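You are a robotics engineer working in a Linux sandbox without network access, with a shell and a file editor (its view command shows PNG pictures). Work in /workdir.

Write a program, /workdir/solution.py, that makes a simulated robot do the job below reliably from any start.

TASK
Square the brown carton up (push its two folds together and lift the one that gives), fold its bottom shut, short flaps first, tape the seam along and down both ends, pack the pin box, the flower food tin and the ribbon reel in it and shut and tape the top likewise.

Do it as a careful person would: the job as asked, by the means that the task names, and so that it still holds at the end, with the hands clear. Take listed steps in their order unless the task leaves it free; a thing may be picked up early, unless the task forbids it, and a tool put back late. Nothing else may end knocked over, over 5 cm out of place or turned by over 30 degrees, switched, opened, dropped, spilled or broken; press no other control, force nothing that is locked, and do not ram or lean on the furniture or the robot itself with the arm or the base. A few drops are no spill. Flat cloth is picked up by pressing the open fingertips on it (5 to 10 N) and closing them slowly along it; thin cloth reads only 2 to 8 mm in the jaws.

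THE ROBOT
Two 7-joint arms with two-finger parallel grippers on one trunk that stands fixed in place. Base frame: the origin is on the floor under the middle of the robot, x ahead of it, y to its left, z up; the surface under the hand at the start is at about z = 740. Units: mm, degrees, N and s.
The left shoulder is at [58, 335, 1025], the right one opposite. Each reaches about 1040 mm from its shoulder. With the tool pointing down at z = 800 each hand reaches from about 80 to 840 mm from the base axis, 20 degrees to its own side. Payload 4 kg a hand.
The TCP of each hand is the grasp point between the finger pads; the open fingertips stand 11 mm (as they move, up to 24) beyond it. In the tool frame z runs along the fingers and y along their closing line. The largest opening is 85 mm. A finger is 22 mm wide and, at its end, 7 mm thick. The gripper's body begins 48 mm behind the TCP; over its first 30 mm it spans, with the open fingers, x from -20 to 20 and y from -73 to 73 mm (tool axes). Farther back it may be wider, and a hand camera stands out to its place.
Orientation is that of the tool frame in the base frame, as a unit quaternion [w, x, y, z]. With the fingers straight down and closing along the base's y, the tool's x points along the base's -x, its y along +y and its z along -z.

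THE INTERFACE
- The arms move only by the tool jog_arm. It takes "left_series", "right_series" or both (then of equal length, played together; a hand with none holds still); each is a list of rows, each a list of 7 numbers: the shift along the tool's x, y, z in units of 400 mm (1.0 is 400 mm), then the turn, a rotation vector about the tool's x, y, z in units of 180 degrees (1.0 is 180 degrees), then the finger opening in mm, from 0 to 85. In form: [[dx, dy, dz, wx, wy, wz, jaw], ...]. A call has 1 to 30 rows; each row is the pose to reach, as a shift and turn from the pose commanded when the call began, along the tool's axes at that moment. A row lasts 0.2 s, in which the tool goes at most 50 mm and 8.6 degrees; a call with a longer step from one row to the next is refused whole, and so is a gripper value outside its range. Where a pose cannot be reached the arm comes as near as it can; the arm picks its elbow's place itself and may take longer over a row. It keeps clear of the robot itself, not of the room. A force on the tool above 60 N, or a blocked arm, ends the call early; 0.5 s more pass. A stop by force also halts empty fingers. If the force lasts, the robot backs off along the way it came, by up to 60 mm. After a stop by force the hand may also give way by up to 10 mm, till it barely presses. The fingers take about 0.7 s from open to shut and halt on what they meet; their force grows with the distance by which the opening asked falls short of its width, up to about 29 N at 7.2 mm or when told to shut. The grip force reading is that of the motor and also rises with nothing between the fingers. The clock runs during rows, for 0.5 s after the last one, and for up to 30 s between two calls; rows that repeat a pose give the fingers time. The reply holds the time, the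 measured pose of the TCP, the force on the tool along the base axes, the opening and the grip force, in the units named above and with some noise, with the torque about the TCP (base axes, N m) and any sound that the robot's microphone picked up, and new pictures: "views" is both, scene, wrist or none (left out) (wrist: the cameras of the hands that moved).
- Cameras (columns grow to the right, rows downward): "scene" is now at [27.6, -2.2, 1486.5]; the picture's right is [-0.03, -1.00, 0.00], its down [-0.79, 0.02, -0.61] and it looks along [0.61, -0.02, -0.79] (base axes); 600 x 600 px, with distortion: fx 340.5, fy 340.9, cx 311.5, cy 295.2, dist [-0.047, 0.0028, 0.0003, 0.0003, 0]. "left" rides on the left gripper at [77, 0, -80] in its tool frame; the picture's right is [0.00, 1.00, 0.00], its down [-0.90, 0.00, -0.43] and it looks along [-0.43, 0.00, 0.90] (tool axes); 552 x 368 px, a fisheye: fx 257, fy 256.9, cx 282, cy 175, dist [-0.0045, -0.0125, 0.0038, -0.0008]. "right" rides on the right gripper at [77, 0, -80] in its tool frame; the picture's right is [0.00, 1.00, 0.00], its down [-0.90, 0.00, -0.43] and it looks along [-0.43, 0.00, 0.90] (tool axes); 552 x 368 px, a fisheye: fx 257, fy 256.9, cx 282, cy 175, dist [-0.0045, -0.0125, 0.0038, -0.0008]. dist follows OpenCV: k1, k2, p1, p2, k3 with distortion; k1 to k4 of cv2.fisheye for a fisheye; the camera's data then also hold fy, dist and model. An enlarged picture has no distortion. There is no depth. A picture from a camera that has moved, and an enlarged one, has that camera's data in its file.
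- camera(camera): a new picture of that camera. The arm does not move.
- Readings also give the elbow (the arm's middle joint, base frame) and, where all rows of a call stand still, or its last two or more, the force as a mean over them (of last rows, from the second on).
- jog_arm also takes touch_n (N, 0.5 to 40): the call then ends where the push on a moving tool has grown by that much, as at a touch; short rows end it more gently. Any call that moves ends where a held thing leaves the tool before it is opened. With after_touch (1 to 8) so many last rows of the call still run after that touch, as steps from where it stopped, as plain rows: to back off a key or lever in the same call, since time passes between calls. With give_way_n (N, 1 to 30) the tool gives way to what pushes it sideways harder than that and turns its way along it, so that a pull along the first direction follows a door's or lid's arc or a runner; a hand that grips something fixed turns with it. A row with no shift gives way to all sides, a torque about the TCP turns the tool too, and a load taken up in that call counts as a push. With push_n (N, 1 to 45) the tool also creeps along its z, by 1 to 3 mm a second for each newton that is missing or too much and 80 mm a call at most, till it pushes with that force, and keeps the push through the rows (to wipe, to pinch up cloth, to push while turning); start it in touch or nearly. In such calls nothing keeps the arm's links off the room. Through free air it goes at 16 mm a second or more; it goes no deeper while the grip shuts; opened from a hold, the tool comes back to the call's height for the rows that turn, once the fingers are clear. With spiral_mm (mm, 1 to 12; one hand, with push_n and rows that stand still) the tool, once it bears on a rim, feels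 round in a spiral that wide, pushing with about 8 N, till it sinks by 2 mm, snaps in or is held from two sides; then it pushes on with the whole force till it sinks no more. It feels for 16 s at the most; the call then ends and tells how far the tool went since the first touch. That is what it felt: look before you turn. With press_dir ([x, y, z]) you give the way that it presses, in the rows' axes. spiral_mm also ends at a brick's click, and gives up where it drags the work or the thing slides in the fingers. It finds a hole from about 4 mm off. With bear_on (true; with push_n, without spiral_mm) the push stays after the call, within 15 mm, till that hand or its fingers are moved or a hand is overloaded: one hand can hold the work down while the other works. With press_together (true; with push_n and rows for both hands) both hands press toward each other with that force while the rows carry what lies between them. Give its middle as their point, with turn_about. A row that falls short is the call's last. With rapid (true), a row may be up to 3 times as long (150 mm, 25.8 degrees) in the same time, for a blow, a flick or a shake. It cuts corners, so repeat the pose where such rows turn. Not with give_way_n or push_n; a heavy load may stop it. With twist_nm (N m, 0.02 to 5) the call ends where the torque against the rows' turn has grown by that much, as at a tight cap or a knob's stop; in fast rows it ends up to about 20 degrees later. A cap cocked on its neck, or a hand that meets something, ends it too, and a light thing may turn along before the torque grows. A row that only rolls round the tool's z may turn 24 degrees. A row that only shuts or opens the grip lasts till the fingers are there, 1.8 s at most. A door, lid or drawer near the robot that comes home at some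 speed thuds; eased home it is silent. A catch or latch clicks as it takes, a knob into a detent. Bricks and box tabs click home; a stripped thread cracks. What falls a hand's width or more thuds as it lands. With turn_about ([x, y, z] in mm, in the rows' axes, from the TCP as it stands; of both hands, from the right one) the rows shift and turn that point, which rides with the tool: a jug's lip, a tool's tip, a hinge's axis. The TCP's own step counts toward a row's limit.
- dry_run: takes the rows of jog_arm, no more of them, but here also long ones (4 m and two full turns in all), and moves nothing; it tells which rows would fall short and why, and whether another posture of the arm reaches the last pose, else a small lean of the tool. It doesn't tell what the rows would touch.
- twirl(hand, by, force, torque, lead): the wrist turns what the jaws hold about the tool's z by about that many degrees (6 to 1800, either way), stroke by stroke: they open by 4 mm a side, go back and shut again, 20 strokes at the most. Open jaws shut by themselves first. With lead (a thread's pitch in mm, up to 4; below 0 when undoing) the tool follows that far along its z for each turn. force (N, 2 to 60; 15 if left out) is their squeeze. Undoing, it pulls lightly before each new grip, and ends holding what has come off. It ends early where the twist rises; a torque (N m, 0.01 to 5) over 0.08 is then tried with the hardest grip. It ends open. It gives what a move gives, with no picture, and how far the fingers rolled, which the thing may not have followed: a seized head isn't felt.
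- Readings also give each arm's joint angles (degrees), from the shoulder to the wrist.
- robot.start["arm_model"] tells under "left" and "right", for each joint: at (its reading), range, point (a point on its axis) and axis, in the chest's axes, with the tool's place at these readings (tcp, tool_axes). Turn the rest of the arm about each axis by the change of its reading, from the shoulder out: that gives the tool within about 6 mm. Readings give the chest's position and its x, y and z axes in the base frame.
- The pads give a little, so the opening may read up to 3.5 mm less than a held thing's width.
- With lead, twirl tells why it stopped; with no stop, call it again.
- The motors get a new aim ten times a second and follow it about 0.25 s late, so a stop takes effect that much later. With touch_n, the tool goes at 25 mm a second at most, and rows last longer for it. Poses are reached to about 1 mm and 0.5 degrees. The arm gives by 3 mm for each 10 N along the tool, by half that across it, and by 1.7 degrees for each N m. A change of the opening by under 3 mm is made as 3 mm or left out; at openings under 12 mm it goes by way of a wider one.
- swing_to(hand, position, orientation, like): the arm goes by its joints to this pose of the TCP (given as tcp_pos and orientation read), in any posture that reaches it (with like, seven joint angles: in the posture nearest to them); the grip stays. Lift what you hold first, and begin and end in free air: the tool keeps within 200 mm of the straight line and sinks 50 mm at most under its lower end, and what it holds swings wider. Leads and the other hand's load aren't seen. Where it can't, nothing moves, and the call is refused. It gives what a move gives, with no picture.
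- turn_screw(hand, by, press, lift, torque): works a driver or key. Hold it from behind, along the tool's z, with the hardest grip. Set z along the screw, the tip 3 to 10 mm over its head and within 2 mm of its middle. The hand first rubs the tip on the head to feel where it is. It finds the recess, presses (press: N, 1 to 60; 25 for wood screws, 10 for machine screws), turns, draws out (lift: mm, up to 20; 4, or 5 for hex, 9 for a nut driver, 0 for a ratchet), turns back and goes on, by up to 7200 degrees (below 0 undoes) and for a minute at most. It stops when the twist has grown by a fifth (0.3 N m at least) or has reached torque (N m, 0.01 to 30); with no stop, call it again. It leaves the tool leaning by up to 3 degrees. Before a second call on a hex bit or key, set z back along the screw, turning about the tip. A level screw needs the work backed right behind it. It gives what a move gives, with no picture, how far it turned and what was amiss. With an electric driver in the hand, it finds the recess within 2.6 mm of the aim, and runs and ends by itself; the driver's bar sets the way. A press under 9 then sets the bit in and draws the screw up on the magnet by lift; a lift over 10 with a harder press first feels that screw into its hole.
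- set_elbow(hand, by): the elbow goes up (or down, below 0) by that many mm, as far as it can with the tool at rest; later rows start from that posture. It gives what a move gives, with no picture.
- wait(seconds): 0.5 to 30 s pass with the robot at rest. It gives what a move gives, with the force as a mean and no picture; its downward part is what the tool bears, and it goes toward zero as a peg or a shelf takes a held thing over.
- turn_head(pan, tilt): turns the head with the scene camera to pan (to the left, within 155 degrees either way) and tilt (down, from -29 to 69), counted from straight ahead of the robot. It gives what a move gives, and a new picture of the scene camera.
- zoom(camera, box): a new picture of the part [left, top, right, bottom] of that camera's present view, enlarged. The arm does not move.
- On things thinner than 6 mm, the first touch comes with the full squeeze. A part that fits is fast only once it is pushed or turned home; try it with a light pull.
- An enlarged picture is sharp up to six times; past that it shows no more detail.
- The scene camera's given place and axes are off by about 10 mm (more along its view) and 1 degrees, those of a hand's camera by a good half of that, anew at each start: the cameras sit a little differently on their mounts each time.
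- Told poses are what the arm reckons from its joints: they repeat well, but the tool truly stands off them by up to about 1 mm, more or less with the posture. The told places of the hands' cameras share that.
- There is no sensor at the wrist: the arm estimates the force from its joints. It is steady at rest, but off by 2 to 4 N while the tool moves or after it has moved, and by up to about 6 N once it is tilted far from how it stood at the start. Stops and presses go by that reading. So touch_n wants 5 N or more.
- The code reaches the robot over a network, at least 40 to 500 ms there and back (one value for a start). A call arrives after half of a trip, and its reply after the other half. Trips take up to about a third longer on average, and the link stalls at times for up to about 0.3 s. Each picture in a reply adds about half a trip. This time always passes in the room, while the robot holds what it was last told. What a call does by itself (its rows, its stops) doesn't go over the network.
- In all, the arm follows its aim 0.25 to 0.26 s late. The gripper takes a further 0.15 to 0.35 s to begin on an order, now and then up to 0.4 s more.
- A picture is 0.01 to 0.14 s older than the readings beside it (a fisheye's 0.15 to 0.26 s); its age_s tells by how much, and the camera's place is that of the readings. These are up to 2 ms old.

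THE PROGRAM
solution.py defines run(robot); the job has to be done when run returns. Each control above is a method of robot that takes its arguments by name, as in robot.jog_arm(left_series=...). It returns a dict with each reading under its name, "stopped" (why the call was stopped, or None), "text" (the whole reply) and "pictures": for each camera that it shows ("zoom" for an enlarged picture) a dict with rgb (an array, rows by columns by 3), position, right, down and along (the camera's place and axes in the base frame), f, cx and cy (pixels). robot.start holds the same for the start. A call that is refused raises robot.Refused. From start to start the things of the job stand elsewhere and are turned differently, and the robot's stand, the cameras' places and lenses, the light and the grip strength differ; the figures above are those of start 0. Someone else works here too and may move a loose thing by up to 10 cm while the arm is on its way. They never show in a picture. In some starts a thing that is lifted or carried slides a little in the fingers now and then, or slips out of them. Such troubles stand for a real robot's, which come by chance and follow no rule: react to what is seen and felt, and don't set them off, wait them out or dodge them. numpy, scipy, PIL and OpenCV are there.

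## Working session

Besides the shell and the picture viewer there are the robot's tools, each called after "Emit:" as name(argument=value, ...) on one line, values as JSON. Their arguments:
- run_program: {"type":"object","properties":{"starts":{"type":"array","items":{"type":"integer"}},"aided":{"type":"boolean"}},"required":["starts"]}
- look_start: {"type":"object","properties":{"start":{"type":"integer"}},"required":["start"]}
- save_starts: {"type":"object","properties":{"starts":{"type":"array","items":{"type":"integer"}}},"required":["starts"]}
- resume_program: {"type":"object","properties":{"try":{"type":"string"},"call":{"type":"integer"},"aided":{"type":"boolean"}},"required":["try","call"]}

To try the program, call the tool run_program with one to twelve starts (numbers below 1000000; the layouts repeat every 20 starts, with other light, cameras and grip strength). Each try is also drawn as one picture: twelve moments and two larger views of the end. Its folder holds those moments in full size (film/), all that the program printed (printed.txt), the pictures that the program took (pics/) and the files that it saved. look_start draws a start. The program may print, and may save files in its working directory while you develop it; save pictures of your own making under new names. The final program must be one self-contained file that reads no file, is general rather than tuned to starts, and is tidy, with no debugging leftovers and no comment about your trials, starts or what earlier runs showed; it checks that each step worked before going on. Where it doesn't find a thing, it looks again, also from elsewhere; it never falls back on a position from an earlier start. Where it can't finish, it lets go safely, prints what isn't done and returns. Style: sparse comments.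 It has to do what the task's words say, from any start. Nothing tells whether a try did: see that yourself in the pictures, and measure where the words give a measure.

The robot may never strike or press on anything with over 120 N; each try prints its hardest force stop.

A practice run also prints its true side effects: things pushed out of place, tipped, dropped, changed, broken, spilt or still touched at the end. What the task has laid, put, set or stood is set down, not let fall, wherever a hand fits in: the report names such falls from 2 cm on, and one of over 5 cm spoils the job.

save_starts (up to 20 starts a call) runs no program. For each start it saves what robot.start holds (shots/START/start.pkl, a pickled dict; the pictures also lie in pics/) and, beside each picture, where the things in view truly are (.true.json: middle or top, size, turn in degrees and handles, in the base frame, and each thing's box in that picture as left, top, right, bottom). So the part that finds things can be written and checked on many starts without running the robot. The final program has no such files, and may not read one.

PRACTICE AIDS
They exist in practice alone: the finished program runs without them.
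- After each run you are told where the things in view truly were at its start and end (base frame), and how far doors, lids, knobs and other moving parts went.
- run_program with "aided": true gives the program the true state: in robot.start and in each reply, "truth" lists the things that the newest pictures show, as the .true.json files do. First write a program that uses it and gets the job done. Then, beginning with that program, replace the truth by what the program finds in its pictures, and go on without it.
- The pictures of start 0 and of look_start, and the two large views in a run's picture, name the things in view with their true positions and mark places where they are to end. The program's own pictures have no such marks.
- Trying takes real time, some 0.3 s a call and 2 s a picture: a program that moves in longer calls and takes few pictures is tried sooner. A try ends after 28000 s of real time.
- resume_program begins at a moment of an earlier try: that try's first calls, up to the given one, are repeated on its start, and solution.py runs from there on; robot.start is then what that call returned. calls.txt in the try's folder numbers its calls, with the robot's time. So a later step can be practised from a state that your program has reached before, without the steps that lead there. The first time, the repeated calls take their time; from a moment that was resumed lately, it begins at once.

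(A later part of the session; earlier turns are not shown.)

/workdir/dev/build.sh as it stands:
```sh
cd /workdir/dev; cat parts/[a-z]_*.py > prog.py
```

```bash
cd /workdir; wc -l dev/parts/*.py dev/prog.py; cat dev/parts/f_job.py
```

```text
   114 dev/parts/a_base.py
   205 dev/parts/b_models.py
   210 dev/parts/c_vision.py
   135 dev/parts/d_arms.py
   100 dev/parts/e_plan.py
   956 dev/parts/f_job.py
  1720 dev/prog.py
  3440 total
# ---------------------------------------------------------------- the job

SEAM_YAW, RIGHTING_YAW = -170, -195
TAIL = 49
TRIES = 6


class Job:
    def __init__(self, robot):
        self.arms, self.eyes = Arms(robot), Eyes(robot)
        self.carton, self.gun, self.leaflet, self.goods = Carton(), Gun(), leaflet(), goods()
        self.troubles = Failed, robot.Refused
        self.edge = self.spot = None
        self.put_back, self.taped = {}, set()
        self.gun_in_hand = None

    # ---- looking

    def loose(self):
        return [self.gun] + [thing for thing in self.goods if not thing.packed]

    def around(self, thing):
        return np.vstack([other.posts() for other in (self.carton, self.leaflet, *self.loose()) if other is not thing])

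    def park(self, anew=False):
        arms = self.arms
        goals = {hand: Pose(vec(430, -60 + side * 400, 1060), down(side * 180), arms.aim[hand].jaw)
                 for hand, side in SIDE.items()}
        if not anew and not any(map(arms.flipped, SIDE)):
            with suppress(OutOfReach):
                return arms.fly(goals)
        arms.swing(goals)

    def calibrate(self):
        eye, views = np.array(self.eyes.scene['position']), []
        self.park(anew=True)
        for x, z in ((440, 1100), (580, 880), (400, 880)):
            goals = {}
            for hand, side in SIDE.items():
                p = vec(x, -110 + side * 150, z)
                back = unit(eye - p)
                goals[hand] = Pose(p, frame(np.cross(back, np.cross(-side * Y, back)), back), CALIBRATION_JAW)
            self.arms.fly(goals, hold=2)
            views.append((self.eyes.shot(vec(x, -110, z), 270), [self.arms.pose(hand) for hand in SIDE]))
        if self.eyes.calibrate(views) > 2.5:
            raise Failed('the camera does not agree with the hands')

    def survey(self):
        self.park()
        picture = self.eyes.overview()
        line = picture.fit(TABLE_EDGE, Place(vec(370, -130, TABLE), np.eye(3)), 130, 8)
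        self.edge = line.p[0] - (line.p[1] + 130) * line.R[0, 1] / line.R[1, 1]
        starts = [Place(vec(x, y, self.leaflet.place.p[2]), np.eye(3)) for x in (700, 830) for y in (-250, -50)]
        self.leaflet.place = picture.best(self.leaflet.model, [
            picture.fit(self.leaflet.model, start, 110, 20, finest=1) for start in starts])
        for thing in [self.carton] + self.loose():
            self.find(thing, picture)

    def find(self, thing, picture):
        """Search the overview for a thing and, failing that, the hands' views of the table."""
        last = thing.place
        for hand, y in ((None, 0), ('left', 120), ('right', -130), ('right', -420)):
            if hand:
                self.arms.fly({hand: holding(vec(620, y, 1050), X, -20, 0, 85)})
                picture = self.eyes.look_from(hand)
                self.park()
            thing.place = picture.best(thing.model, [picture.search(thing, rest) for rest in thing.rests()])
            margin = picture.score(thing.model, thing.place) - thing.least_score
            if margin > -0.25:
                with suppress(Failed):
                    return self.locate(thing)
            if hand and margin > 0:
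                return picture
            thing.place = last
        raise Failed(f'the {thing.name} is not to be seen')

    def locate(self, thing, hand=None):
        """Measure a thing's place anew; it may have been moved. hand helps out if it is hidden. Returns the picture."""
        for camera in [None] * 3 + [hand]:
            before = thing.middle()
            picture = self.eyes.look_from(camera) if camera else self.eyes.look(before, thing.radius() + 50)
            place = picture.best(thing.model, [picture.fit(thing.model, thing.place, reach, min(turn, thing.symmetry))
                                               for reach, turn in ((14, 5), (110, 35))])
            if picture.score(thing.model, place) < thing.least_score:
                continue
            thing.place = place
            if camera or norm(thing.middle() - before) < 45:
                if thing is self.carton and thing.skew < 10:
                    self.tell_ends(picture)
                if thing is self.carton and thing.squared:
                    self.fit_skew(picture, np.clip(thing.skew + np.array((-2, 0, 2)), 82, 96), 8, 2)
                return picture
        raise Failed(f'the {thing.name} is not where it was')

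    def tell_ends(self, picture):
        """The slots between the upper flaps of the flat carton lie off its middle, toward the short wall."""
        carton = self.carton
        slots = np.array([(HALF_D - HALF_U, end * h, 4) for end in (BOTTOM, TOP) for h in range(60, 115, 5)])
        shade = picture.rgb.sum(2)
        lines = [np.array([carton.middle() + (slots + X * k) @ (R @ carton.place.R).T for k in range(-5, 6)])
                 for R in (np.eye(3), rot(Z, 180))]
        this_way, other_way = (np.ptp(np.log(picture.sample(shade, line) + 0.01).mean(1)) for line in lines)
        if other_way > this_way:
            turned_round = Place(carton.place.p + carton.place.R[:, 0] * 2 * HALF_D, rot(Z, 180) @ carton.place.R)
            carton.place = picture.fit(carton.model, turned_round, 14, 5)

    def fit_skew(self, picture, angles, reach, turn):
        """Keep the angle of opening at which the carton fits the picture best. Returns that fit's score."""
        carton = self.carton
        fits = {}
        for skew in angles:
            model = carton_model(skew, carton.folds)
            place = picture.fit(model, carton.place, reach, turn, finest=0.5)
            fits[skew] = picture.score(model, place), place
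        carton.skew = max(fits, key=lambda skew: fits[skew][0])
        score, carton.place = fits[carton.skew]
        carton.reshape()
        return score

    def measure_skew(self):
        """Measure how far the lying carton stands open."""
        picture = self.eyes.look(at_height(self.carton.place.p, TABLE + HALF_D), 270)
        if self.fit_skew(picture, range(2, 100, 3), 14, 4) < Carton.least_score + 0.2:
            self.fit_skew(picture, range(2, 100, 5), 110, 25)
            if self.fit_skew(picture, range(2, 100, 3), 14, 4) < Carton.least_score:
                raise Failed('the carton is not where it was')

    def measure_folds(self, picture, end, flaps, angles=range(0, 100, 3)):
        carton = self.carton
        for i in flaps:
            scores = {}
            for carton.folds[end][i] in angles:
                scores[carton.folds[end][i]] = picture.score(carton_model(carton.skew, carton.folds), carton.place)
            carton.folds[end][i] = max(scores, key=scores.get)
        carton.reshape()
        carton.place = picture.fit(carton.model, carton.place, 5, 2)
        return [carton.folds[end][i] for i in flaps]

    def approach(self, thing, hover):
        """Bring the hands over a thing and look again from there."""
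        for _ in range(3):
            before = thing.place
            self.arms.fly(hover())
            self.locate(thing, None if thing is self.carton else next(iter(hover())))
            if norm(thing.place.p - before.p) + 100 * norm(rotvec(before.R.T @ thing.place.R)) < 15:
                return
            self.arms.shift({hand: Z * 60 for hand in hover()})
        raise Failed(f'the {thing.name} does not stay in place')

    def stand_by(self, **yaws):
        """Both hands beside and above the carton, pointing down, at these yaws or as they are."""
        arms, middle = self.arms, at_height(self.carton.middle(), max(self.carton.place.p[2] + 150, 960))
        goals = {hand: Pose(middle + Y * side * 270, down(yaws.get(hand, tilt_and_yaw(hand, arms.aim[hand].R)[1])),
                            arms.aim[hand].jaw) for hand, side in SIDE.items()}
        arms.fly(goals)
        if any(map(arms.flipped, SIDE)):
            self.park()
            arms.fly(goals)

    # ---- squaring up

    def arrange(self):
        """Drag the flat carton under two fingertips till its folds face the hands, with room for them."""
        for _ in range(9):
            start = vec(*self.carton.middle()[:2], heading(self.carton.place.R[:, 0]))
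            fixed = np.vstack([self.leaflet.posts()[:21], self.gun.posts()])
            route = drag_route(start, fixed, [thing.posts() for thing in self.goods], self.edge)
            thing = max(self.goods, key=lambda thing: hindrance(route, thing.posts()))
            if hindrance(route, thing.posts()) > 0:
                self.set_aside(thing, route)
            elif len(route) > 1:
                self.drag(route[np.maximum.accumulate(abs(route[:, 2] - start[2])) <= 60])
            else:
                return
            self.park()
            picture = self.eyes.overview()
            self.locate(self.carton)
            for thing in self.loose():
                thing.place = picture.fit(thing.model, thing.place, 70, min(thing.symmetry, 25))
        raise Failed('there is no room at the folds')

    def set_aside(self, thing, route=None):
        self.pick(thing)
        self.set_down('left', 60, free_spot(thing, route, self.around(thing), self.edge))

    def drag(self, route):
        def spots(stage, bearing):
            u, h = 135 * cos(bearing), 92 * sin(bearing)
            return {hand: vec(*stage[:2], TABLE + np.interp(side * u, (-HALF_U - HALF_D, -30), (7, 12)))
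                    + rot(Z, stage[2]) @ vec(u, h, 0) * side for hand, side in SIDE.items()}

        def merit(bearing):
            pairs = np.array([list(spots(stage, bearing).values()) for stage in route])
            return (pairs[:, 0, 1] - pairs[:, 1, 1]).min() - 4 * excess(pairs[..., 0], self.edge + 30, 680).max()

        def hands(stage, lift):
            return {hand: touching(leaning(-Y * SIDE[hand], 12, Y * SIDE[hand]), 0, spot + Z * lift, Z)
                    for hand, spot in spots(stage, bearing).items()}

        bearing = max(range(0, 360, 10), key=merit)
        before = self.carton.middle()
        self.stand_by(left=270, right=-270)
        self.arms.fly(hands(route[0], 70))
        self.locate(self.carton)
        if norm(self.carton.middle() - before) > 20:
            return
        self.arms.together([hands(route[0], 6)])
        self.arms.together([hands(route[0], -4)], step=4, hold=1)
        route[1:-1] = (route[:-2] + route[1:-1] + route[2:]) / 3
        lag = route[-1] - route[-2]
        beyond = route[-1] + 6 * lag / norm(lag * (1, 1, 2))
        self.arms.together([hands(stage, -4) for stage in (*route[1:], beyond)], step=14, hold=1)
        self.arms.together([hands(route[-1], 10), hands(route[-1], 120)])
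        R = rot(Z, route[-1][2])
        self.carton.place = Place(vec(*route[-1][:2], self.carton.place.p[2]) - R[:, 0] * HALF_D, R)

    def at_fold(self, side, along, height, lean):
        """A hand with the inner edges of its fingertips at a line across the lying carton."""
        p, R = self.carton.place
        outward = -side * R[:, 0]
        hand = leaning(-outward, lean, outward)
        return Pose(at_height(p, TABLE + height) + R[:, 0] * along - hand @ vec(-11, 0, tip_length(70)), hand, 70)

    def opening(self, skew):
        """The hands at the folds as the carton opens, pressing less the further it is open."""
        press = np.interp(skew, (10, 20, 30, 45, 90), (18, 13, 9, 6, 4))
        lean = np.interp(skew, (25, 75), (8, 27))
        behind = HALF_U + np.interp(skew, (10, 60, 90), (0, 2, 4))
        height = BOARD + 2 * HALF_D * sin(skew) - np.interp(skew, (30, 75), (0, 7))
        return {'left': self.at_fold(1, press - behind, 22 * sin(lean) + 0.7, lean),
                'right': self.at_fold(-1, HALF_U + 2 * HALF_D * cos(skew) + 4 * sin(skew) - press, height, 15)}

    def push_folds(self, rise):
        """Push the folds together and lift the right one. Returns whether it gave."""
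        arms, carton = self.arms, self.carton

        def hands(press, lift):
            return {'left': self.at_fold(1, press - HALF_U, 3.3 + lift, 8),
                    'right': self.at_fold(-1, HALF_U + 2 * HALF_D * cos(carton.skew) - press,
                                          2 * HALF_D * sin(carton.skew) + rise + lift, 15)}

        def span():
            left, right = (arms.pose(hand).p + arms.pose(hand).R @ vec(-11, 0, tip_length(70)) for hand in SIDE)
            return norm(left - right)

        def squeeze():
            return (arms.force('left') - arms.force('right')) @ Y

        self.approach(carton, lambda: hands(-9, 75))
        arms.together([hands(-9, 55)])
        if arms.together([hands(-8, 10)], step=5, touch_n=10):
            raise Failed('something is in the way of the fingers')
        arms.together([hands(-8, 0)], step=5)
        arms.together([hands(18, 0)], step=5, hold=2)
        if squeeze() < 20:
            raise Failed('the folds are not between the hands')
        flat = span()
        lifted = [self.opening(carton.skew + k) for k in (6, 10, 15)]
        arms.together(lifted, step=3, hold=2)
        if 300 < span() < flat - 2 and squeeze() > 12:
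            return True
        arms.together(lifted[::-1] + [hands(4, 0), hands(-9, 0), hands(-9, 75)], step=8)
        return False

    def open_up(self):
        arms, carton = self.arms, self.carton
        self.stand_by(left=270, right=-270)
        if not any(self.push_folds(rise) for rise in (4.6, 6.1, 3.1)):
            raise Failed('the folds do not give')
        arms.together([self.opening(skew) for skew in range(carton.skew + 20, 90, 5)], step=8, turn=3, hold=1)
        u = carton.place.R[:, 0]
        arms.move({'right': [shifted(self.opening(skew)['right'], u * 12) for skew in range(80, 29, -10)]}, step=15)
        arms.shift({'right': u * 50 + Z * 130})
        self.measure_skew()
        if carton.skew < 25:
            raise Failed('the carton fell flat again')

    def on_corner(self, skew, sink, lean, jaw, back=0):
        """The right hand astride the upper right corner, with one fingertip on the upper wall."""
        p, R = self.carton.place
        u = R[:, 0]
        spot = at_height(p, TABLE + 7.7 - sink) + u * (HALF_U - 35) + 2 * HALF_D * (u * cos(skew) + Z * sin(skew))
        hand = leaning(-u, lean, R[:, 1])
        return Pose(spot + (u * cos(lean) - Z * sin(lean)) * jaw / 2 - hand[:, 2] * (tip_length(jaw) + back), hand, jaw)

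    def bend_over(self):
        """The folds spring back, so they are bent well past square and brought back."""
        arms, carton = self.arms, self.carton
        u = carton.place.R[:, 0]

        def pushing(skew, back=0):
            half = min(skew, 90) / 2
            jaw = 2 * (35 * sin(half) + 3.9 * cos(half))
            return self.on_corner(skew, np.interp(skew, (70, 95), (0, 9)), 90 - half, jaw, back)
< truncated lines 304-642 >
..._attitude(seam, pitch):
        """Hanging nose down in the seam's plane; pitch swings the nose along the seam."""
        return frame(np.cross(Z, seam), seam * sin(pitch) - Z * cos(pitch))

    def right_gun(self):
        """The gun droops in the jaws. Swing it against a left fingertip till it hangs square to the hand."""
        arms, middle = self.arms, self.beside_carton(TABLE + 315)
        middle[0] = max(middle[0], self.edge + 175)
        plane = direction(RIGHTING_YAW)
        right = np.cross(Z, plane)

        def swung(degrees):
            return rot(Y, -degrees) @ np.diag([1., -1, -1])

        def hand(degrees):
            return Pose(middle, self.gun_attitude(plane, 0) @ swung(degrees).T, 0)

        stop = touching(leaning(-Y, 60, Z), 0, middle - Z * 95 - plane * 12 - right * GUN_HEIGHT, -right)
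        clear = shifted(stop, Y * 130 + Z * 70)
        arms.move({'right': [shifted(hand(45), Z * max(0, arms.aim['right'].p[2] - middle[2])), hand(45)]}, step=25)
        arms.fly({'left': clear})
        arms.move({'left': [stop]})
        arms.move({'right': [hand(-17)]}, turn=4, hold=2)
        arms.move({'left': [clear]})
        arms.fly({'left': Pose(at_height(clear.p + Y * 280, 1020), down(100), 0)})
        self.gun_in_hand = Place(-swung(-16) @ GUN_GRIP, swung(-16))

    def measure_gun(self):
        """Measure how the gun sits in the jaws. Returns by how much it is swung, in degrees."""
        tool, held = self.arms.pose('right'), self.gun_in_hand
        guess = Place(tool.p + tool.R @ held.p, tool.R @ held.R)
        picture = self.eyes.look(guess.p, 190)
        place = picture.fit(GUN, guess, 24, 20, tool.R[:, [2, 0, 1]])
        if picture.score(GUN, place) < 0.55:
            raise Failed('the tape gun does not sit in the jaws as it should')
        self.gun_in_hand = Place((place.p - tool.p) @ tool.R, tool.R.T @ place.R)
        return np.degrees(np.arctan2(self.gun_in_hand.R[2, 0], self.gun_in_hand.R[0, 0]))

    def on_lid(self, along, height):
        return self.carton.middle() + self.carton.seam() * along + Z * (HINGE['long'] + BOARD / 2 + height)

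    def roller_at(self, along, height, pitch):
        held = self.gun_in_hand
        R = self.gun_attitude(self.carton.seam(), pitch) @ held.R.T
        return Pose(self.on_lid(along, height) - R @ (held.p + held.R @ ROLLER), R, 0)

    def run_roller(self, *stations, step=4):
        self.arms.move({'right': [self.roller_at(*station) for station in stations]}, step=step, turn=3, hold=2)

    def hold_lid(self, along, R):
        """Press both long flaps down with the left hand, a finger on either side of the seam."""
        def hand(height):
            return touching(R, 56, self.on_lid(along, height), Z)

        self.arms.fly({'left': shifted(hand(90), Y * 150)})
        self.arms.move({'left': [hand(90), hand(55)]})
        self.arms.move({'left': [hand(-10.5)]}, step=6, hold=1)

    def leave_lid(self):
        pose = self.arms.aim['left']
        self.arms.move({'left': [shifted(pose, Z * 45), shifted(pose, Z * 70 + Y * 190)]}, step=25)

    def tape_far_end(self, right):
        """Feel for the far wall by the torque on the hand and roll up it. Returns the roller's station."""
        arms, wall = self.arms, -HALF_U - BOARD - ROLLER_RADIUS
        for torque in (1.1, 1.4):
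            self.run_roller((wall - 12, -TAIL, 5), step=10)
            free, along = arms.moment('right') @ right, wall + 5
            for _ in range(5):
                self.run_roller((along, -TAIL, 5))
                missing = torque - (arms.moment('right') @ right - free)
                if missing < 0.1:
                    break
                along += min(4, missing / 0.1)
            arms.heard.clear()
            self.run_roller((along, -30, 5), (along, -14, 2))
            if 'rip' in arms.heard:
                return along
            self.run_roller((wall - 12, -14, 5))
        raise Failed('the tape does not take on the far end')

    def tape_near_end(self):
        """Swing clear round the edge, which would catch the roller, and roll down the near wall under a steady push."""
        arms, seam, clear = self.arms, self.carton.seam(), HALF_U + BOARD + ROLLER_RADIUS + 9
        self.run_roller((clear - 14, 12, -54), (clear, 0, -66), (clear, -15, -76))
        heights = [-15] * 11 + [*np.linspace(-17, 2 - TAIL, 14)] + [2 - TAIL] * 5
        arms.play({'right': [self.roller_at(clear, height, -76) for height in heights]},
                  push_n=max(1.0, float(6 + arms.force('right') @ seam)),
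                  press_dir=(-seam @ arms.aim['right'].R).tolist())
        arms.forget_aims(['right'])

    def lay_tape(self):
        arms, seam = self.arms, self.carton.seam()
        right, end = np.cross(Z, seam), HALF_U + BOARD
        self.run_roller((-end - 35, -TAIL, 5), step=30)
        free = arms.force('right')
        self.hold_lid(25, leaning(-seam, 15, seam))
        along = self.tape_far_end(right)

        height = ROLLER_RADIUS - 3.5
        self.run_roller((along - 2, -3, -8), (along, 5, -12), (along / 2 - 46, height + 1, -15), step=3)
        for along, pitch in ((-88, -18), (-72, -20), (-52, -20), (-15, -24), (22, -30), (58, -38), (90, -46)):
            self.run_roller((along, height, pitch), step=6)
            height += np.clip(((arms.force('right') - free) @ Z - 8) / 4.5, -2, 4)
            if along == -52:
                self.leave_lid()
        self.hold_lid(-30, leaning(right, 25, -right))

        self.run_roller((end - 3, height, -49))
        self.tape_near_end()

        arms.heard.clear()
        self.run_roller((end + 27, -TAIL, -70), (end + 57, -10, -58), (end + 72, 40, -50), step=9)
        if 'snap' not in arms.heard:
            self.run_roller((end + 80, 120, -45), step=12)
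        self.leave_lid()

    def shows_tape(self, picture, stations):
        """Whether the card along this line differs from that on both sides of it as tape does."""
        right = np.cross(Z, self.carton.seam())
        line = np.array([self.on_lid(*station) for station in stations])
        middle, *flanks = (np.log(np.median(picture.sample(picture.rgb, np.array([
            line + right * offset for offset in offsets])), (0, 1)))
            for offsets in ((-12, -6, 6, 12), (36, 40, 44), (-36, -40, -44)))
        return min(norm(middle - flank) for flank in flanks) > 0.07

    def is_taped(self, end):
        carton = self.carton
        carton.folds[end] = [90] * 4
        carton.reshape()
        picture = self.locate(carton)
        lines = [[(along, 0) for along in range(start, start + 60, 5)] for start in (-95, -30, 35)]
        lines.append([(HALF_U + BOARD, -depth) for depth in range(30, 42, 2)])
        shut = min(self.measure_folds(picture, end, (0, 2), (47, 90))) == 90
        return shut and all(self.shows_tape(picture, line) for line in lines)

    def ready_gun(self):
        for _ in range(3):
            self.right_gun()
            self.locate(self.carton)
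            self.arms.shift({'right': Z * 140})
            self.arms.fly({'right': self.roller_at(-145, 95, 5)})
            if -26 < self.measure_gun() < -4:
                return
        raise Failed('the tape gun does not hang straight')

    def tape(self, end):
        self.free_gun()
        if end not in self.taped:
            if not self.on_spot(SEAM_YAW, 15, 45):
                self.roll(0, direction(SEAM_YAW - 90))
            self.take_gun()
            self.ready_gun()
            self.lay_tape()
            self.taped.add(end)
            self.arms.shift({'right': Z * 60 - Y * 170})
        elif 'right' in self.put_back:
            self.take_gun()
        if 'right' in self.put_back:
            self.set_down('right')
        self.stand_by(left=90)
        if not self.is_taped(end):
            self.taped.remove(end)
            raise Failed('the tape does not cover the seam')

    # ---- packing

    def pick(self, thing):
        """Take a thing with the left hand. Returns the hand's lean."""
        arms, stowing = self.arms, self.goods[thing]

        def grasp():
            return best_grasp(thing, stowing, self.around(thing))

        for other in self.goods:
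            if thing.symmetry and not (other.symmetry or other.packed) and clearance(grasp()[0], other.posts()) < -2:
                self.set_aside(other)
        self.approach(thing, lambda: {'left': shifted(grasp()[0], Z * 100)})
        pose, lean = grasp()
        arms.fly({'left': shifted(pose, Z * 55)})
        if arms.move({'left': [pose]}, step=5, touch_n=10):
            raise Failed(f'the fingers met the {thing.name}')
        if abs(arms.grip('left', 0) - stowing.width) > 6:
            raise Failed(f'the {thing.name} is not in the fingers')
        arms.carrying.add('left')
        self.put_back['left'] = thing, thing.place, shifted(pose, Z)
        arms.shift({'left': Z * 55}, step=12)
        return lean

    def carry(self, thing, goal):
        """Keep a thing low over the table as far as there is room, and only then rise to the goal's height."""
        start, posts = self.arms.aim['left'], self.around(thing)
        beside = goal._replace(p=at_height(goal.p + Y * 170, start.p[2]))
        way = [swept('left', start, beside, share) for share in np.linspace(0, 1, 31)[1:]]
        if way := list(takewhile(lambda pose: clearance(pose, posts) > 20, way)):
            self.arms.fly({'left': way[-1]})
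        low = self.arms.aim['left']
        self.arms.move({'left': [low._replace(p=at_height(low.p + (goal.p - low.p) * 0.1, goal.p[2]))]}, step=30)

    def note_packed(self):
        """Look into the open carton with the left hand's camera."""
        carton, picture = self.carton, self.eyes.look_from('left')
        floor = np.stack(np.meshgrid(np.arange(-92, 93, 3.), np.arange(-62, 63, 3.), 0), -1)[:, :, 0]
        floor = floor @ frame(Z, carton.seam()).T + at_height(carton.middle(), TABLE + 35)
        for thing in self.goods:
            thing.packed |= picture.sample(picture.mask(thing.colour), floor).mean() > 0.025

    def inside(self, stowing, lean, station, lift, jaw=0):
        """The left hand holding a thing so high over the carton's floor."""
        away = -self.carton.seam()
        point = at_height(self.carton.middle(), TABLE + 2 * BOARD + 0.5 + GRASP_HEIGHT + lift) + away * station
        return holding(point, away * stowing.facing, lean, 0, jaw)

    def pack(self, thing):
        arms, stowing = self.arms, self.goods[thing]
        if thing.packed:
            return
        self.face(180)
        self.park()
        inside = partial(self.inside, stowing, self.pick(thing))

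        def lift():
            return arms.pose('left').p[2] - inside(0, 0).p[2]

        def gets_down(station):
            arms.move({'left': [inside(station, min(160, lift() + 8))]}, step=15)
            return not arms.move({'left': [inside(station, 12)]}, step=5, touch_n=12) or lift() < 20

        self.carry(thing, inside(stowing.lower, 195))
        self.locate(self.carton)
        arms.fly({'left': inside(stowing.lower, 195)})
        if any(gets_down(stowing.lower + aside) for aside in (0, -7, 7, 0)):
            arms.move({'left': [inside(stowing.slide, 12)]}, step=3, touch_n=9)
            arms.shift({'left': -Z * (lift() + 1.5)}, step=3, touch_n=7)
        elif lift() > 50:
            arms.move({'left': [inside(stowing.lower, 195)]}, step=15)
            raise Failed(f'the {thing.name} does not go in')
        arms.carrying.discard('left')
        arms.grip('left', stowing.width + 7)
        arms.shift({'left': Z * 45}, step=8)
        arms.move({'left': [inside(stowing.lower, 200, stowing.width + 7)]}, step=15)
        self.note_packed()
        self.stand_by()
        if not thing.packed:
            raise Failed(f'the {thing.name} is not in the carton')

    # ---- the whole

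    def let_go(self):
        """Take the hands away upward and put back whatever they carry."""
        arms = self.arms
        arms.forget_aims()
        for hand in SIDE:
            if hand not in arms.carrying and arms.grip(hand, arms.aim[hand].jaw) > arms.aim[hand].jaw + 1.5:
                arms.grip(hand, min(85, arms.pose(hand).jaw + 12))
        with suppress(OutOfReach):
            arms.move({hand: [shifted(pose, -pose.R[:, 2] * 12), shifted(pose, Z * max(20, 1060 - pose.p[2]))]
                       for hand, pose in arms.aim.items()}, step=20)
        with suppress(OutOfReach):
            arms.shift({hand: Y * side * max(0, 250 - side * (arms.aim[hand].p[1] + 130))
                        for hand, side in SIDE.items()})
        for hand in list(arms.carrying):
            self.set_down(hand)
        self.park()

    def take_stock(self):
        """Find everything anew. A loose thing may be hidden, which only matters once it is wanted."""
        carton, picture = self.carton, self.eyes.overview()

        def find_again(thing):
            try:
                self.locate(thing)
            except Failed:
                self.find(thing, picture)

        if not carton.squared:
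            self.measure_skew()
        find_again(carton)
        if carton.place.R[2, 1] > 0.9 and not any(carton.folds[TOP]):
            self.arms.fly({'left': holding(at_height(carton.middle(), TABLE + 230), X, -12, 0, 85)})
            self.note_packed()
            self.park()
        for thing in self.loose():
            with suppress(Failed):
                if thing is self.gun:
                    self.find(thing, picture)
                else:
                    find_again(thing)

    def attempt(self, name, step, *arguments):
        for tries in range(TRIES):
            try:
                if tries:
                    self.let_go()
                if tries and self.edge:
                    self.take_stock()
                step(*arguments)
                return True
            except self.troubles as trouble:
                print(f'Trying to {name}: {trouble}')
        return False

    def steps(self):
        def shut(end, name):
            return [(f'fold the short {name} flaps', self.fold_short, end),
                    (f'fold the long {name} flaps', self.fold_long, end), (f'tape the {name}', self.tape, end)]

        return [('calibrate the camera', self.calibrate), ('find the things', self.survey),
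                ('square the carton up', self.square), ('stand it bottom up', self.turn_up, BOTTOM),
                *shut(BOTTOM, 'bottom'), ('turn it over', self.turn_up, TOP),
                *[(f'pack the {thing.name}', self.pack, thing) for thing in self.goods],
                *shut(TOP, 'top'), ('take the hands away', self.park)]


def run(robot):
    job = Job(robot)
    steps = job.steps()
    while steps and job.attempt(*steps[0]):
        steps.pop(0)
    if steps:
        job.attempt('let go', job.let_go)
        print('Not done:', '; '.join(step[0] for step in steps))
    else:
        print('Done: the carton is packed and taped shut.')
```

```bash
cd /workdir; cat dev/harness.py; cat solution.py; cat dev/ed.py
```

```text
import sys,os,glob,pickle,time,traceback,re
sys.path.insert(0,'/workdir/dev')
from vis import *
import prog
class Proxy:
    def __init__(s,robot):
        s._r=robot; s.start=robot.start; s.Refused=robot.Refused; s.t=robot.start['time']; s.truth={}; s.n=0; s.shot=None; s.log=open('moves.txt','w'); s.last=robot.start
    def __getattr__(s,k):
        f=getattr(s._r,k)
        def call(**kw):
            r=f(**kw); s.t=r.get('time',s.t)
            if 'left_tcp_pos' in r: s.last=r
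            if r.get('pictures'):
                t=r.get('truth') or []
                s.truth={o['name'].replace('brown carton ',''):o for o in (t['things'] if isinstance(t,dict) else t)}
            if k=='zoom':
                s.shot=r['pictures']['zoom']; s.n+=1
                d=dict(s.shot); d['rgb']=cv2.imencode('.png',d['rgb'])[1]
                pickle.dump(dict(shot=d,truth=s.truth,t=s.t,r={a:b for a,b in s.last.items() if a.startswith(('left_','right_'))},camera=kw['camera']),open('z%02d.pkl'%s.n,'wb'))
            ex=' // '.join(l for l in r['text'].split('\n') if not l.startswith(('time','left_','right_','chest','head','truth','stops so far')) and 'joints allow a turn' not in l)
            if k=='swing_to': print('   swing',kw['hand'],r[kw['hand']+'_joint angles'],ex[:200])
            if k=='jog_arm':
                who=[f.name+':%d'%f.lineno for f in traceback.extract_stack() if f.filename.endswith('prog.py') and f.name not in ('play','move','together','shift')][-2:]
                o='[%.1f] %s'%(s.t,'>'.join(who))
                for h in SIDE:
                    if h+'_series' not in kw and norm(np.array(r[h+'_contact_force']))>5: o+=' | (%s F%s)'%(h[0],np.array(r[h+'_contact_force']))
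                    if h+'_series' in kw: o+=' | %s%d %s F%s M%s w%.1f q%s'%(h[0],len(kw[h+'_series']),np.round(r[h+'_tcp_pos']).astype(int),np.array(r[h+'_contact_force']),np.round(np.array(r[h+'_moment'])*100).astype(int),r[h+'_gripper_width'],np.round(r[h+'_joint angles']).astype(int))
                s.log.write(re.sub(r'\s+',' ',o).replace('[ ','[')+(' !! '+ex if ex else '')+'\n'); s.log.flush()
                if 'out of reach' in ex or (r['stopped'] and 'left the tool' not in ex): print('   ![%.0f] %s %s'%(s.t,who[-1:],ex[:330]),flush=True)
            return r
        return call
FL={BOTTOM:['front bottom flap','right bottom flap','back bottom flap','left bottom flap'],TOP:['front top flap','right top flap','back top flap','left top flap']}
def true_frame(t):
    h=u=None
    for k in ('right wall','back wall','left wall'):
        if k in t: h=-vec(*t[k]['axis'])
    for k,sg in (('front bottom flap',-1),('front top flap',1),('back bottom flap',1),('back top flap',-1)):
        if k in t: u=sg*vec(*t[k]['axis']); break
    if h is None or u is None or 'brown carton' not in t: return None
    R=frame(np.cross(u,h),u)
    return Place(vec(*t['brown carton']['centre'])+R[:,2]*71.75,R)
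def compare(job,thing,t):
    o='%s %s yaw %.1f'%(thing.name,thing.place.p,heading(thing.place.R[:,0] if abs(thing.place.R[2,0])<.7 else thing.place.R[:,2]))
    if thing is job.carton:
        o+=' skew %d'%thing.skew; f=true_frame(t)
        if f and 'left wall' in t: sk=t['left wall']['now']; f=Place(f.p+f.R@vec(cos(sk),0,sin(sk)-1)*70,f.R)
        if f: o+=' ERR %s %s'%((thing.middle() if 'left wall' in t else thing.place.p)-f.p,np.degrees(rotvec(thing.place.R@f.R.T)))
        if 'left wall' in t: o+=' true skew %d'%t['left wall']['now']
        if t: o+=' folds '+' '.join('/'.join(str(int(t[k]['now'])) if k in t else '?' for k in FL[e]) for e in FL)
    else:
        c=[v for k,v in t.items() if k.endswith(thing.name) and 'centre' in v]
        if c: o+=' ERR %s %.1f'%(thing.place.p-c[0]['centre'],(heading(thing.place.R[:,0])-c[0]['yaw']+90)%180-90 if thing.symmetry else 0)+(' tilt %d'%c[0]['tilt'] if c[0]['tilt']>2 else '')
    return o
def instrument(job,px):
    def save(pic,items,tag): cv2.imwrite('v%02d_%s.jpg'%(px.n,tag.replace(' ','_')),draw(px.shot,pic,items))
    last={}
    look=job.eyes.look
    def look2(*a): last['p']=look(*a); return last['p']
    job.eyes.look=look2
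    lf=job.eyes.look_from
    def lf2(*a): last['p']=lf(*a); return last['p']
    job.eyes.look_from=lf2
    fa=job.arms.forget_aims
    def fa2(hands=SIDE):
        if isinstance(hands,list):
            for h in hands: print('   resync',h,job.arms.pose(h).p-job.arms.aim[h].p,job.arms.miss(h),[f.name for f in traceback.extract_stack()][-4:-1])
        fa(hands)
    job.arms.forget_aims=fa2
    def wrapm(name,after):
        f=getattr(job,name)
        def g(*a):
            try: r=f(*a)
            except Failed:
                after(None,*a); raise
            after(r,*a); return r
        setattr(job,name,g)
    def loc(r,thing,*a):
        p=last['p']; print('  [%.0f] z%02d %.2f %s'%(px.t,px.n,p.score(thing.model,thing.place),compare(job,thing,px.truth)),'' if r else 'FAILED',flush=True); save(p,[(thing.model,thing.place)],thing.name)
    wrapm('locate',loc)
    wrapm('measure_skew',lambda r,*a: loc(1,job.carton))
    wrapm('measure_folds',lambda r,*a: (print('   folds',r),loc(1,job.carton)))
    def gun(r):
        tool=job.arms.pose('right'); h=job.gun_in_hand; pl=Place(tool.p+tool.R@h.p,tool.R@h.R); o=''
        g=px.truth.get('red tape gun')
        if g:
            c=(vec(*g['centre'])-tool.p)@tool.R; v=(vec(*g['centre'])-g['handles'][0])@tool.R; o='true %s tau %.1f'%(c,np.degrees(np.arctan2(v[2],v[0])))
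        print('  [%.0f] z%02d %.2f gun in hand'%(px.t,px.n,last['p'].score(GUN,pl)),h.p,r,o,flush=True); save(last['p'],[(GUN,pl)],'held')
    wrapm('measure_gun',gun)
    def tp(r,picture,stations):
        right=np.cross(Z,job.carton.seam()); line=np.array([job.on_lid(*q) for q in stations])
        m,*fl=(np.log(np.median(picture.sample(picture.rgb,np.array([line+right*o for o in os])),(0,1))) for os in ((-12,-6,6,12),(36,40,44),(-36,-40,-44)))
        print('   tape',stations[0],r,[np.round(100*(m-f)).astype(int).tolist() for f in fl])
    wrapm('shows_tape',tp)
    def held(r,thing,*a):
        t=job.arms.pose('left')
        if 'left' in job.arms.carrying:
            for k,v in px.truth.items():
                if 'centre' in v and norm(v['centre']-t.p)<45: print('   held',k,(v['centre']-t.p)@t.R,'tilt',v['tilt'],'yaw',v['yaw'],'w',t.jaw)
    wrapm('locate',held)
def state(job):
    d={k:v for k,v in job.__dict__.items() if k not in ('arms','eyes','troubles') and not callable(v)}
    for k in ('arms','eyes'): d[k]={a:b for a,b in getattr(job,k).__dict__.items() if a!='robot' and not callable(b)}
    return d
def begin(robot):
    px=Proxy(robot); first=0
    if robot.start['time']>1:
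        best=None
        for f in glob.glob('/workdir/runs/*/step_*.pkl'):
            if abs(float(f.split('_')[-1][:-4])-robot.start['time'])<.06:
                d=pickle.load(open(f,'rb'))
                if all(norm(np.subtract(d['arms']['reply'][h+'_tcp_pos'],robot.start[h+'_tcp_pos']))<1 for h in SIDE) and (best is None or f>best[0]): best=f,d
        print('state',best[0]); first=int(best[0].split('_')[-2]); d=best[1]
        job=Job.__new__(Job); job.arms=Arms.__new__(Arms); job.eyes=Eyes.__new__(Eyes)
        for k in ('arms','eyes'): getattr(job,k).__dict__.update(d.pop(k)); getattr(job,k).robot=px
        job.taped=set(); job.__dict__.update(d); job.carton.__dict__.setdefault('squared',first>2); job.troubles=Failed,robot.Refused
        fresh=[Carton(),Gun(),leaflet(),*goods()]
        job.gun.__class__=Gun
        for a,b in zip([job.gun,job.leaflet,*job.goods],fresh[1:]): a.model=b.model; a.discs=b.discs
        job.goods=dict(zip(job.goods,goods().values()))
    else: job=Job(px)
    instrument(job,px)
    return job,px,first
def far_view(job,px):
    R=frame(vec(.1,-.7,-.7),Z); a=job.arms
    job.stand_by(left=90,right=-90); a.fly({'left':Pose(job.on_lid(-145,40)+Y*120,R,85)},hold=1); job.eyes.look_from('left'); print('  far view z%02d'%px.n); job.stand_by(left=90,right=-90)
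def quiet():
    import builtins
    log=open('log.txt','w'); out=builtins.print
    def pr(*a,**k):
        k.pop('flush',None); out(*a,**k,file=log,flush=True); t=' '.join(map(str,a))
        if t.startswith(('Trying','FAILED','== end','Not')): out(t[:200],flush=True)
    builtins.print=pr
def go(robot,last=99,retry=True):
    quiet()
    job,px,first=begin(robot); t0=time.time()
    init=Failed.__init__
    def note(self,*a):
        init(self,*a); print('   !! [%.1f] %s @ %s'%(px.t,a,' > '.join('%s:%d'%(f.name,f.lineno) for f in traceback.extract_stack() if f.filename.endswith('prog.py'))))
    Failed.__init__=note
    for i,(name,f,*a) in list(enumerate(job.steps()))[first:last+1]:
        pickle.dump(state(job),open('step_%02d_%.1f.pkl'%(i,px.t),'wb'))
        print('== %d %s  t=%.1f real=%d'%(i,name,px.t,time.time()-t0),flush=True)
        try:
            if retry:
                if not job.attempt(name,f,*a): print('Not done: step',i,name); job.attempt('let go',job.let_go); return job,px
            else: f(*a)
        except Failed as e:
            print('FAILED',e); print(' > '.join('%s:%d'%(f.name,f.lineno) for f in traceback.extract_tb(e.__traceback__) if f.filename.endswith('prog.py'))); px.camera(camera='scene'); return job,px
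        if i==13 and job.leaflet.posts()[:,0].min()>740: far_view(job,px)
        if i==0: print('  mount',job.eyes.mount)
        if i==1: print('  edge %.0f leaflet %s white %s'%(job.edge,job.leaflet.place.p,job.eyes.white))
    pickle.dump(state(job),open('step_%02d_%.1f.pkl'%(i+1,px.t),'wb'))
    print('== end t=%.1f real=%d'%(px.t,time.time()-t0))
    return job,px
def mid(robot,run,step):
    """A job in the middle of a step: the state of that step's beginning, the arms as they are."""
    px=Proxy(robot); d=pickle.load(open(glob.glob('/workdir/runs/%s/step_%02d_*.pkl'%(run,step))[0],'rb'))
    job=Job.__new__(Job); job.eyes=Eyes.__new__(Eyes); job.eyes.__dict__.update(d.pop('eyes')); job.eyes.robot=px
    d.pop("arms"); job.taped=set(); job.__dict__.update(d); job.troubles=Failed,robot.Refused; job.gun.__class__=Gun; job.gun.model=Gun().model; job.arms=Arms(px); job.arms.aim={h:job.arms.pose(h) for h in SIDE}
    instrument(job,px); return job,px
def tape_state(job,px,free,tag=''):
    a=job.arms; s=job.carton.seam(); w=np.cross(Z,s); t=a.pose('right'); h=job.gun_in_hand; R=t.R@h.R; r=t.p+t.R@(h.p+h.R@ROLLER)-job.on_lid(0,0); F=a.force('right')-free
    print('%s roller s%.1f w%.1f z%.1f pitch %.1f | F s%.1f w%.1f z%.1f M%s L%s %s'%(tag,r@s,r@w,r[2],np.degrees(np.arctan2(R[:,0]@s,-R[2,0])),F@s,F@w,F[2],a.moment('right')*100,a.force('left'),a.heard),flush=True); a.heard.clear()
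def true_gun(job,px):
    t=job.arms.pose('right'); job.eyes.look(job.on_lid(130,0),170); g=px.truth.get('red tape gun')
    if g:
        c=(vec(*g['centre'])-t.p)@t.R; v=(vec(*g['centre'])-g['handles'][0])@t.R; print('   z%02d true gun %s tau %.1f'%(px.n,c,np.degrees(np.arctan2(v[2],v[0]))),'carton',true_frame(px.truth) and true_frame(px.truth).p)
def fresh(robot,end=BOTTOM,home=None,cache=None):
    """A job rebuilt from the scene, with the long flaps of this end folded."""
    px=Proxy(robot); job=Job(px); job.arms.aim={h:job.arms.pose(h) for h in SIDE}; instrument(job,px)
    import inspect,textwrap; d=dict(prog.__dict__); exec(textwrap.dedent(inspect.getsource(Job.calibrate)).replace('(580, 880), (400, 880)','(600, 1030), (380, 1030)'),d)
    d['calibrate'](job); job.park(); p=job.eyes.overview()
    line=p.fit(TABLE_EDGE,Place(vec(370,-130,TABLE),np.eye(3)),130,8); job.edge=line.p[0]-(line.p[1]+130)*line.R[0,1]/line.R[1,1]
    job.leaflet.place=p.best(job.leaflet.model,[p.fit(job.leaflet.model,Place(vec(x,y,job.leaflet.place.p[2]),np.eye(3)),110,20,finest=1) for x in (700,830) for y in (-250,-50)])
    c=job.carton; c.skew=88; c.squared=True; c.folds[end]=[46,90,46,90]
    if end==TOP:
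        c.folds[BOTTOM]=[90]*4; job.taped.add(BOTTOM)
        for t in job.goods: t.packed=True
    c.reshape(); c.place=true_frame(px.truth); job.spot=vec(510,-135,TABLE)
    for t in job.goods:
        for k,v in px.truth.items():
            if k.endswith(t.name) and 'centre' in v: t.place=Place(vec(*v['centre']),rot(Z,v['yaw']))
    if home:
        job.gun.place=Place(vec(*home[:2],TABLE+29),rot(Z,home[2])); job.note_gun_home()
    return job,px
def film(job,px,centre=(520,-350,860),radius=330):
    play=job.arms.play
    def p2(*a,**k):
        try: return play(*a,**k)
        finally:
            who=[f.name+':%d'%f.lineno for f in traceback.extract_stack() if f.filename.endswith('prog.py') and f.name not in ('play','move','together','shift','fly','grip')][-1:]
            s=job.eyes.shot(vec(*centre),radius); cv2.imwrite('f%02d.jpg'%px.n,s['rgb'][...,::-1]); g=px.truth.get('red tape gun')
            print('  f%02d'%px.n,who,job.arms.pose('right').p.round(),'w',job.arms.pose('right').jaw,g and (g['centre'],g['yaw'],g['tilt']))
    job.arms.play=p2
    return lambda: setattr(job.arms,'play',play)
def stress(robot,drops=5,seed=0,phases=('take_gun','right_gun','ready_gun','set_down','turn_gun_over')):
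    """Up to the first taping, then let the gun go at random moments and see that it is recovered."""
    job,px=go(robot,5); a=job.arms; rng=np.random.default_rng(seed+int(robot.start['left_tcp_pos'][0]*10)); play=a.play; todo={'rows':None}
    def p2(rows,**k):
        names=[f.name for f in traceback.extract_stack() if f.filename.endswith('prog.py')]
        who=[n for n in names if n in phases]
        if todo['rows'] is not None and 'right' in a.carrying and 'right' in rows and who and 'grip' not in names:
            n=len(rows['right'])
            if todo['rows']<n:
                i=todo['rows']; todo['rows']=None; a.carrying.discard('right')
                cut={h:p[:i]+[q._replace(jaw=45) if h=='right' else q for q in (p+p[-1:]*4)[i:i+4]] for h,p in rows.items()}
                cut['right']=cut['right']; 
                try: play(cut)
                except Failed: pass
                line=[f.lineno for f in traceback.extract_stack() if f.filename.endswith('prog.py') and f.name==who[-1]][-1]
                px.wait(seconds=1); job.eyes.shot(vec(560,-300,TABLE+60),480); g=px.truth.get('red tape gun'); c=true_frame(px.truth)
                cv2.imwrite('drop_%02d.jpg'%px.n,px.shot['rgb'][...,::-1])
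                print('Trying DROP z%02d'%px.n,who[-1],line,'row %d/%d'%(i,n),a.pose('right').p.round(),'->',g and (g['centre'],g['yaw'],g['tilt']),'carton',c and (c.p.round(),round(heading(c.R[:,0]))))
                raise Failed('dropped')
            todo['rows']-=n
        return play(rows,**k)
    a.play=p2
    def cycle():
        job.free_gun()
        if not job.on_spot(SEAM_YAW,15,45): job.roll(0,direction(SEAM_YAW-90))
        job.take_gun(); job.ready_gun()
        job.arms.fly({'right':job.roller_at(190,60,-50)}); job.arms.shift({'right':Z*60-Y*170}); job.set_down('right'); job.stand_by(left=90)
    for i in range(drops):
        todo['rows']=int(rng.integers(0,135)); t=px.t
        ok=job.attempt('cycle',cycle); print('Trying cycle',i,'ok' if ok else 'FAILED',todo['rows'],'%.0f s'%(px.t-t))
        if not ok: break
import sys; sys.path.insert(0,'/workdir/dev')
from harness import *
def run(robot): stress(robot,5)
import subprocess
def rep(part,old,new):
    import glob
    p=glob.glob('/workdir/dev/parts/%s_*.py'%part)[0]; s=open(p).read()
    assert s.count(old)==1,(s.count(old),old[:80])
    open(p,'w').write(s.replace(old,new))
def between(part,start,end,new):
    import glob
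    p=glob.glob('/workdir/dev/parts/%s_*.py'%part)[0]; s=open(p).read()
    assert s.count(start)==1,(s.count(start),start)
    a=s.index(start); b=s.index(end,a+1) if end else len(s)
    open(p,'w').write(s[:a]+new+s[b:])
def build():
    subprocess.run('sh /workdir/dev/build.sh; cd /workdir/dev; python3 -c "import prog"; wc -l prog.py; awk \'length>120{print FILENAME": "FNR" long"}\' prog.py',shell=True)
```

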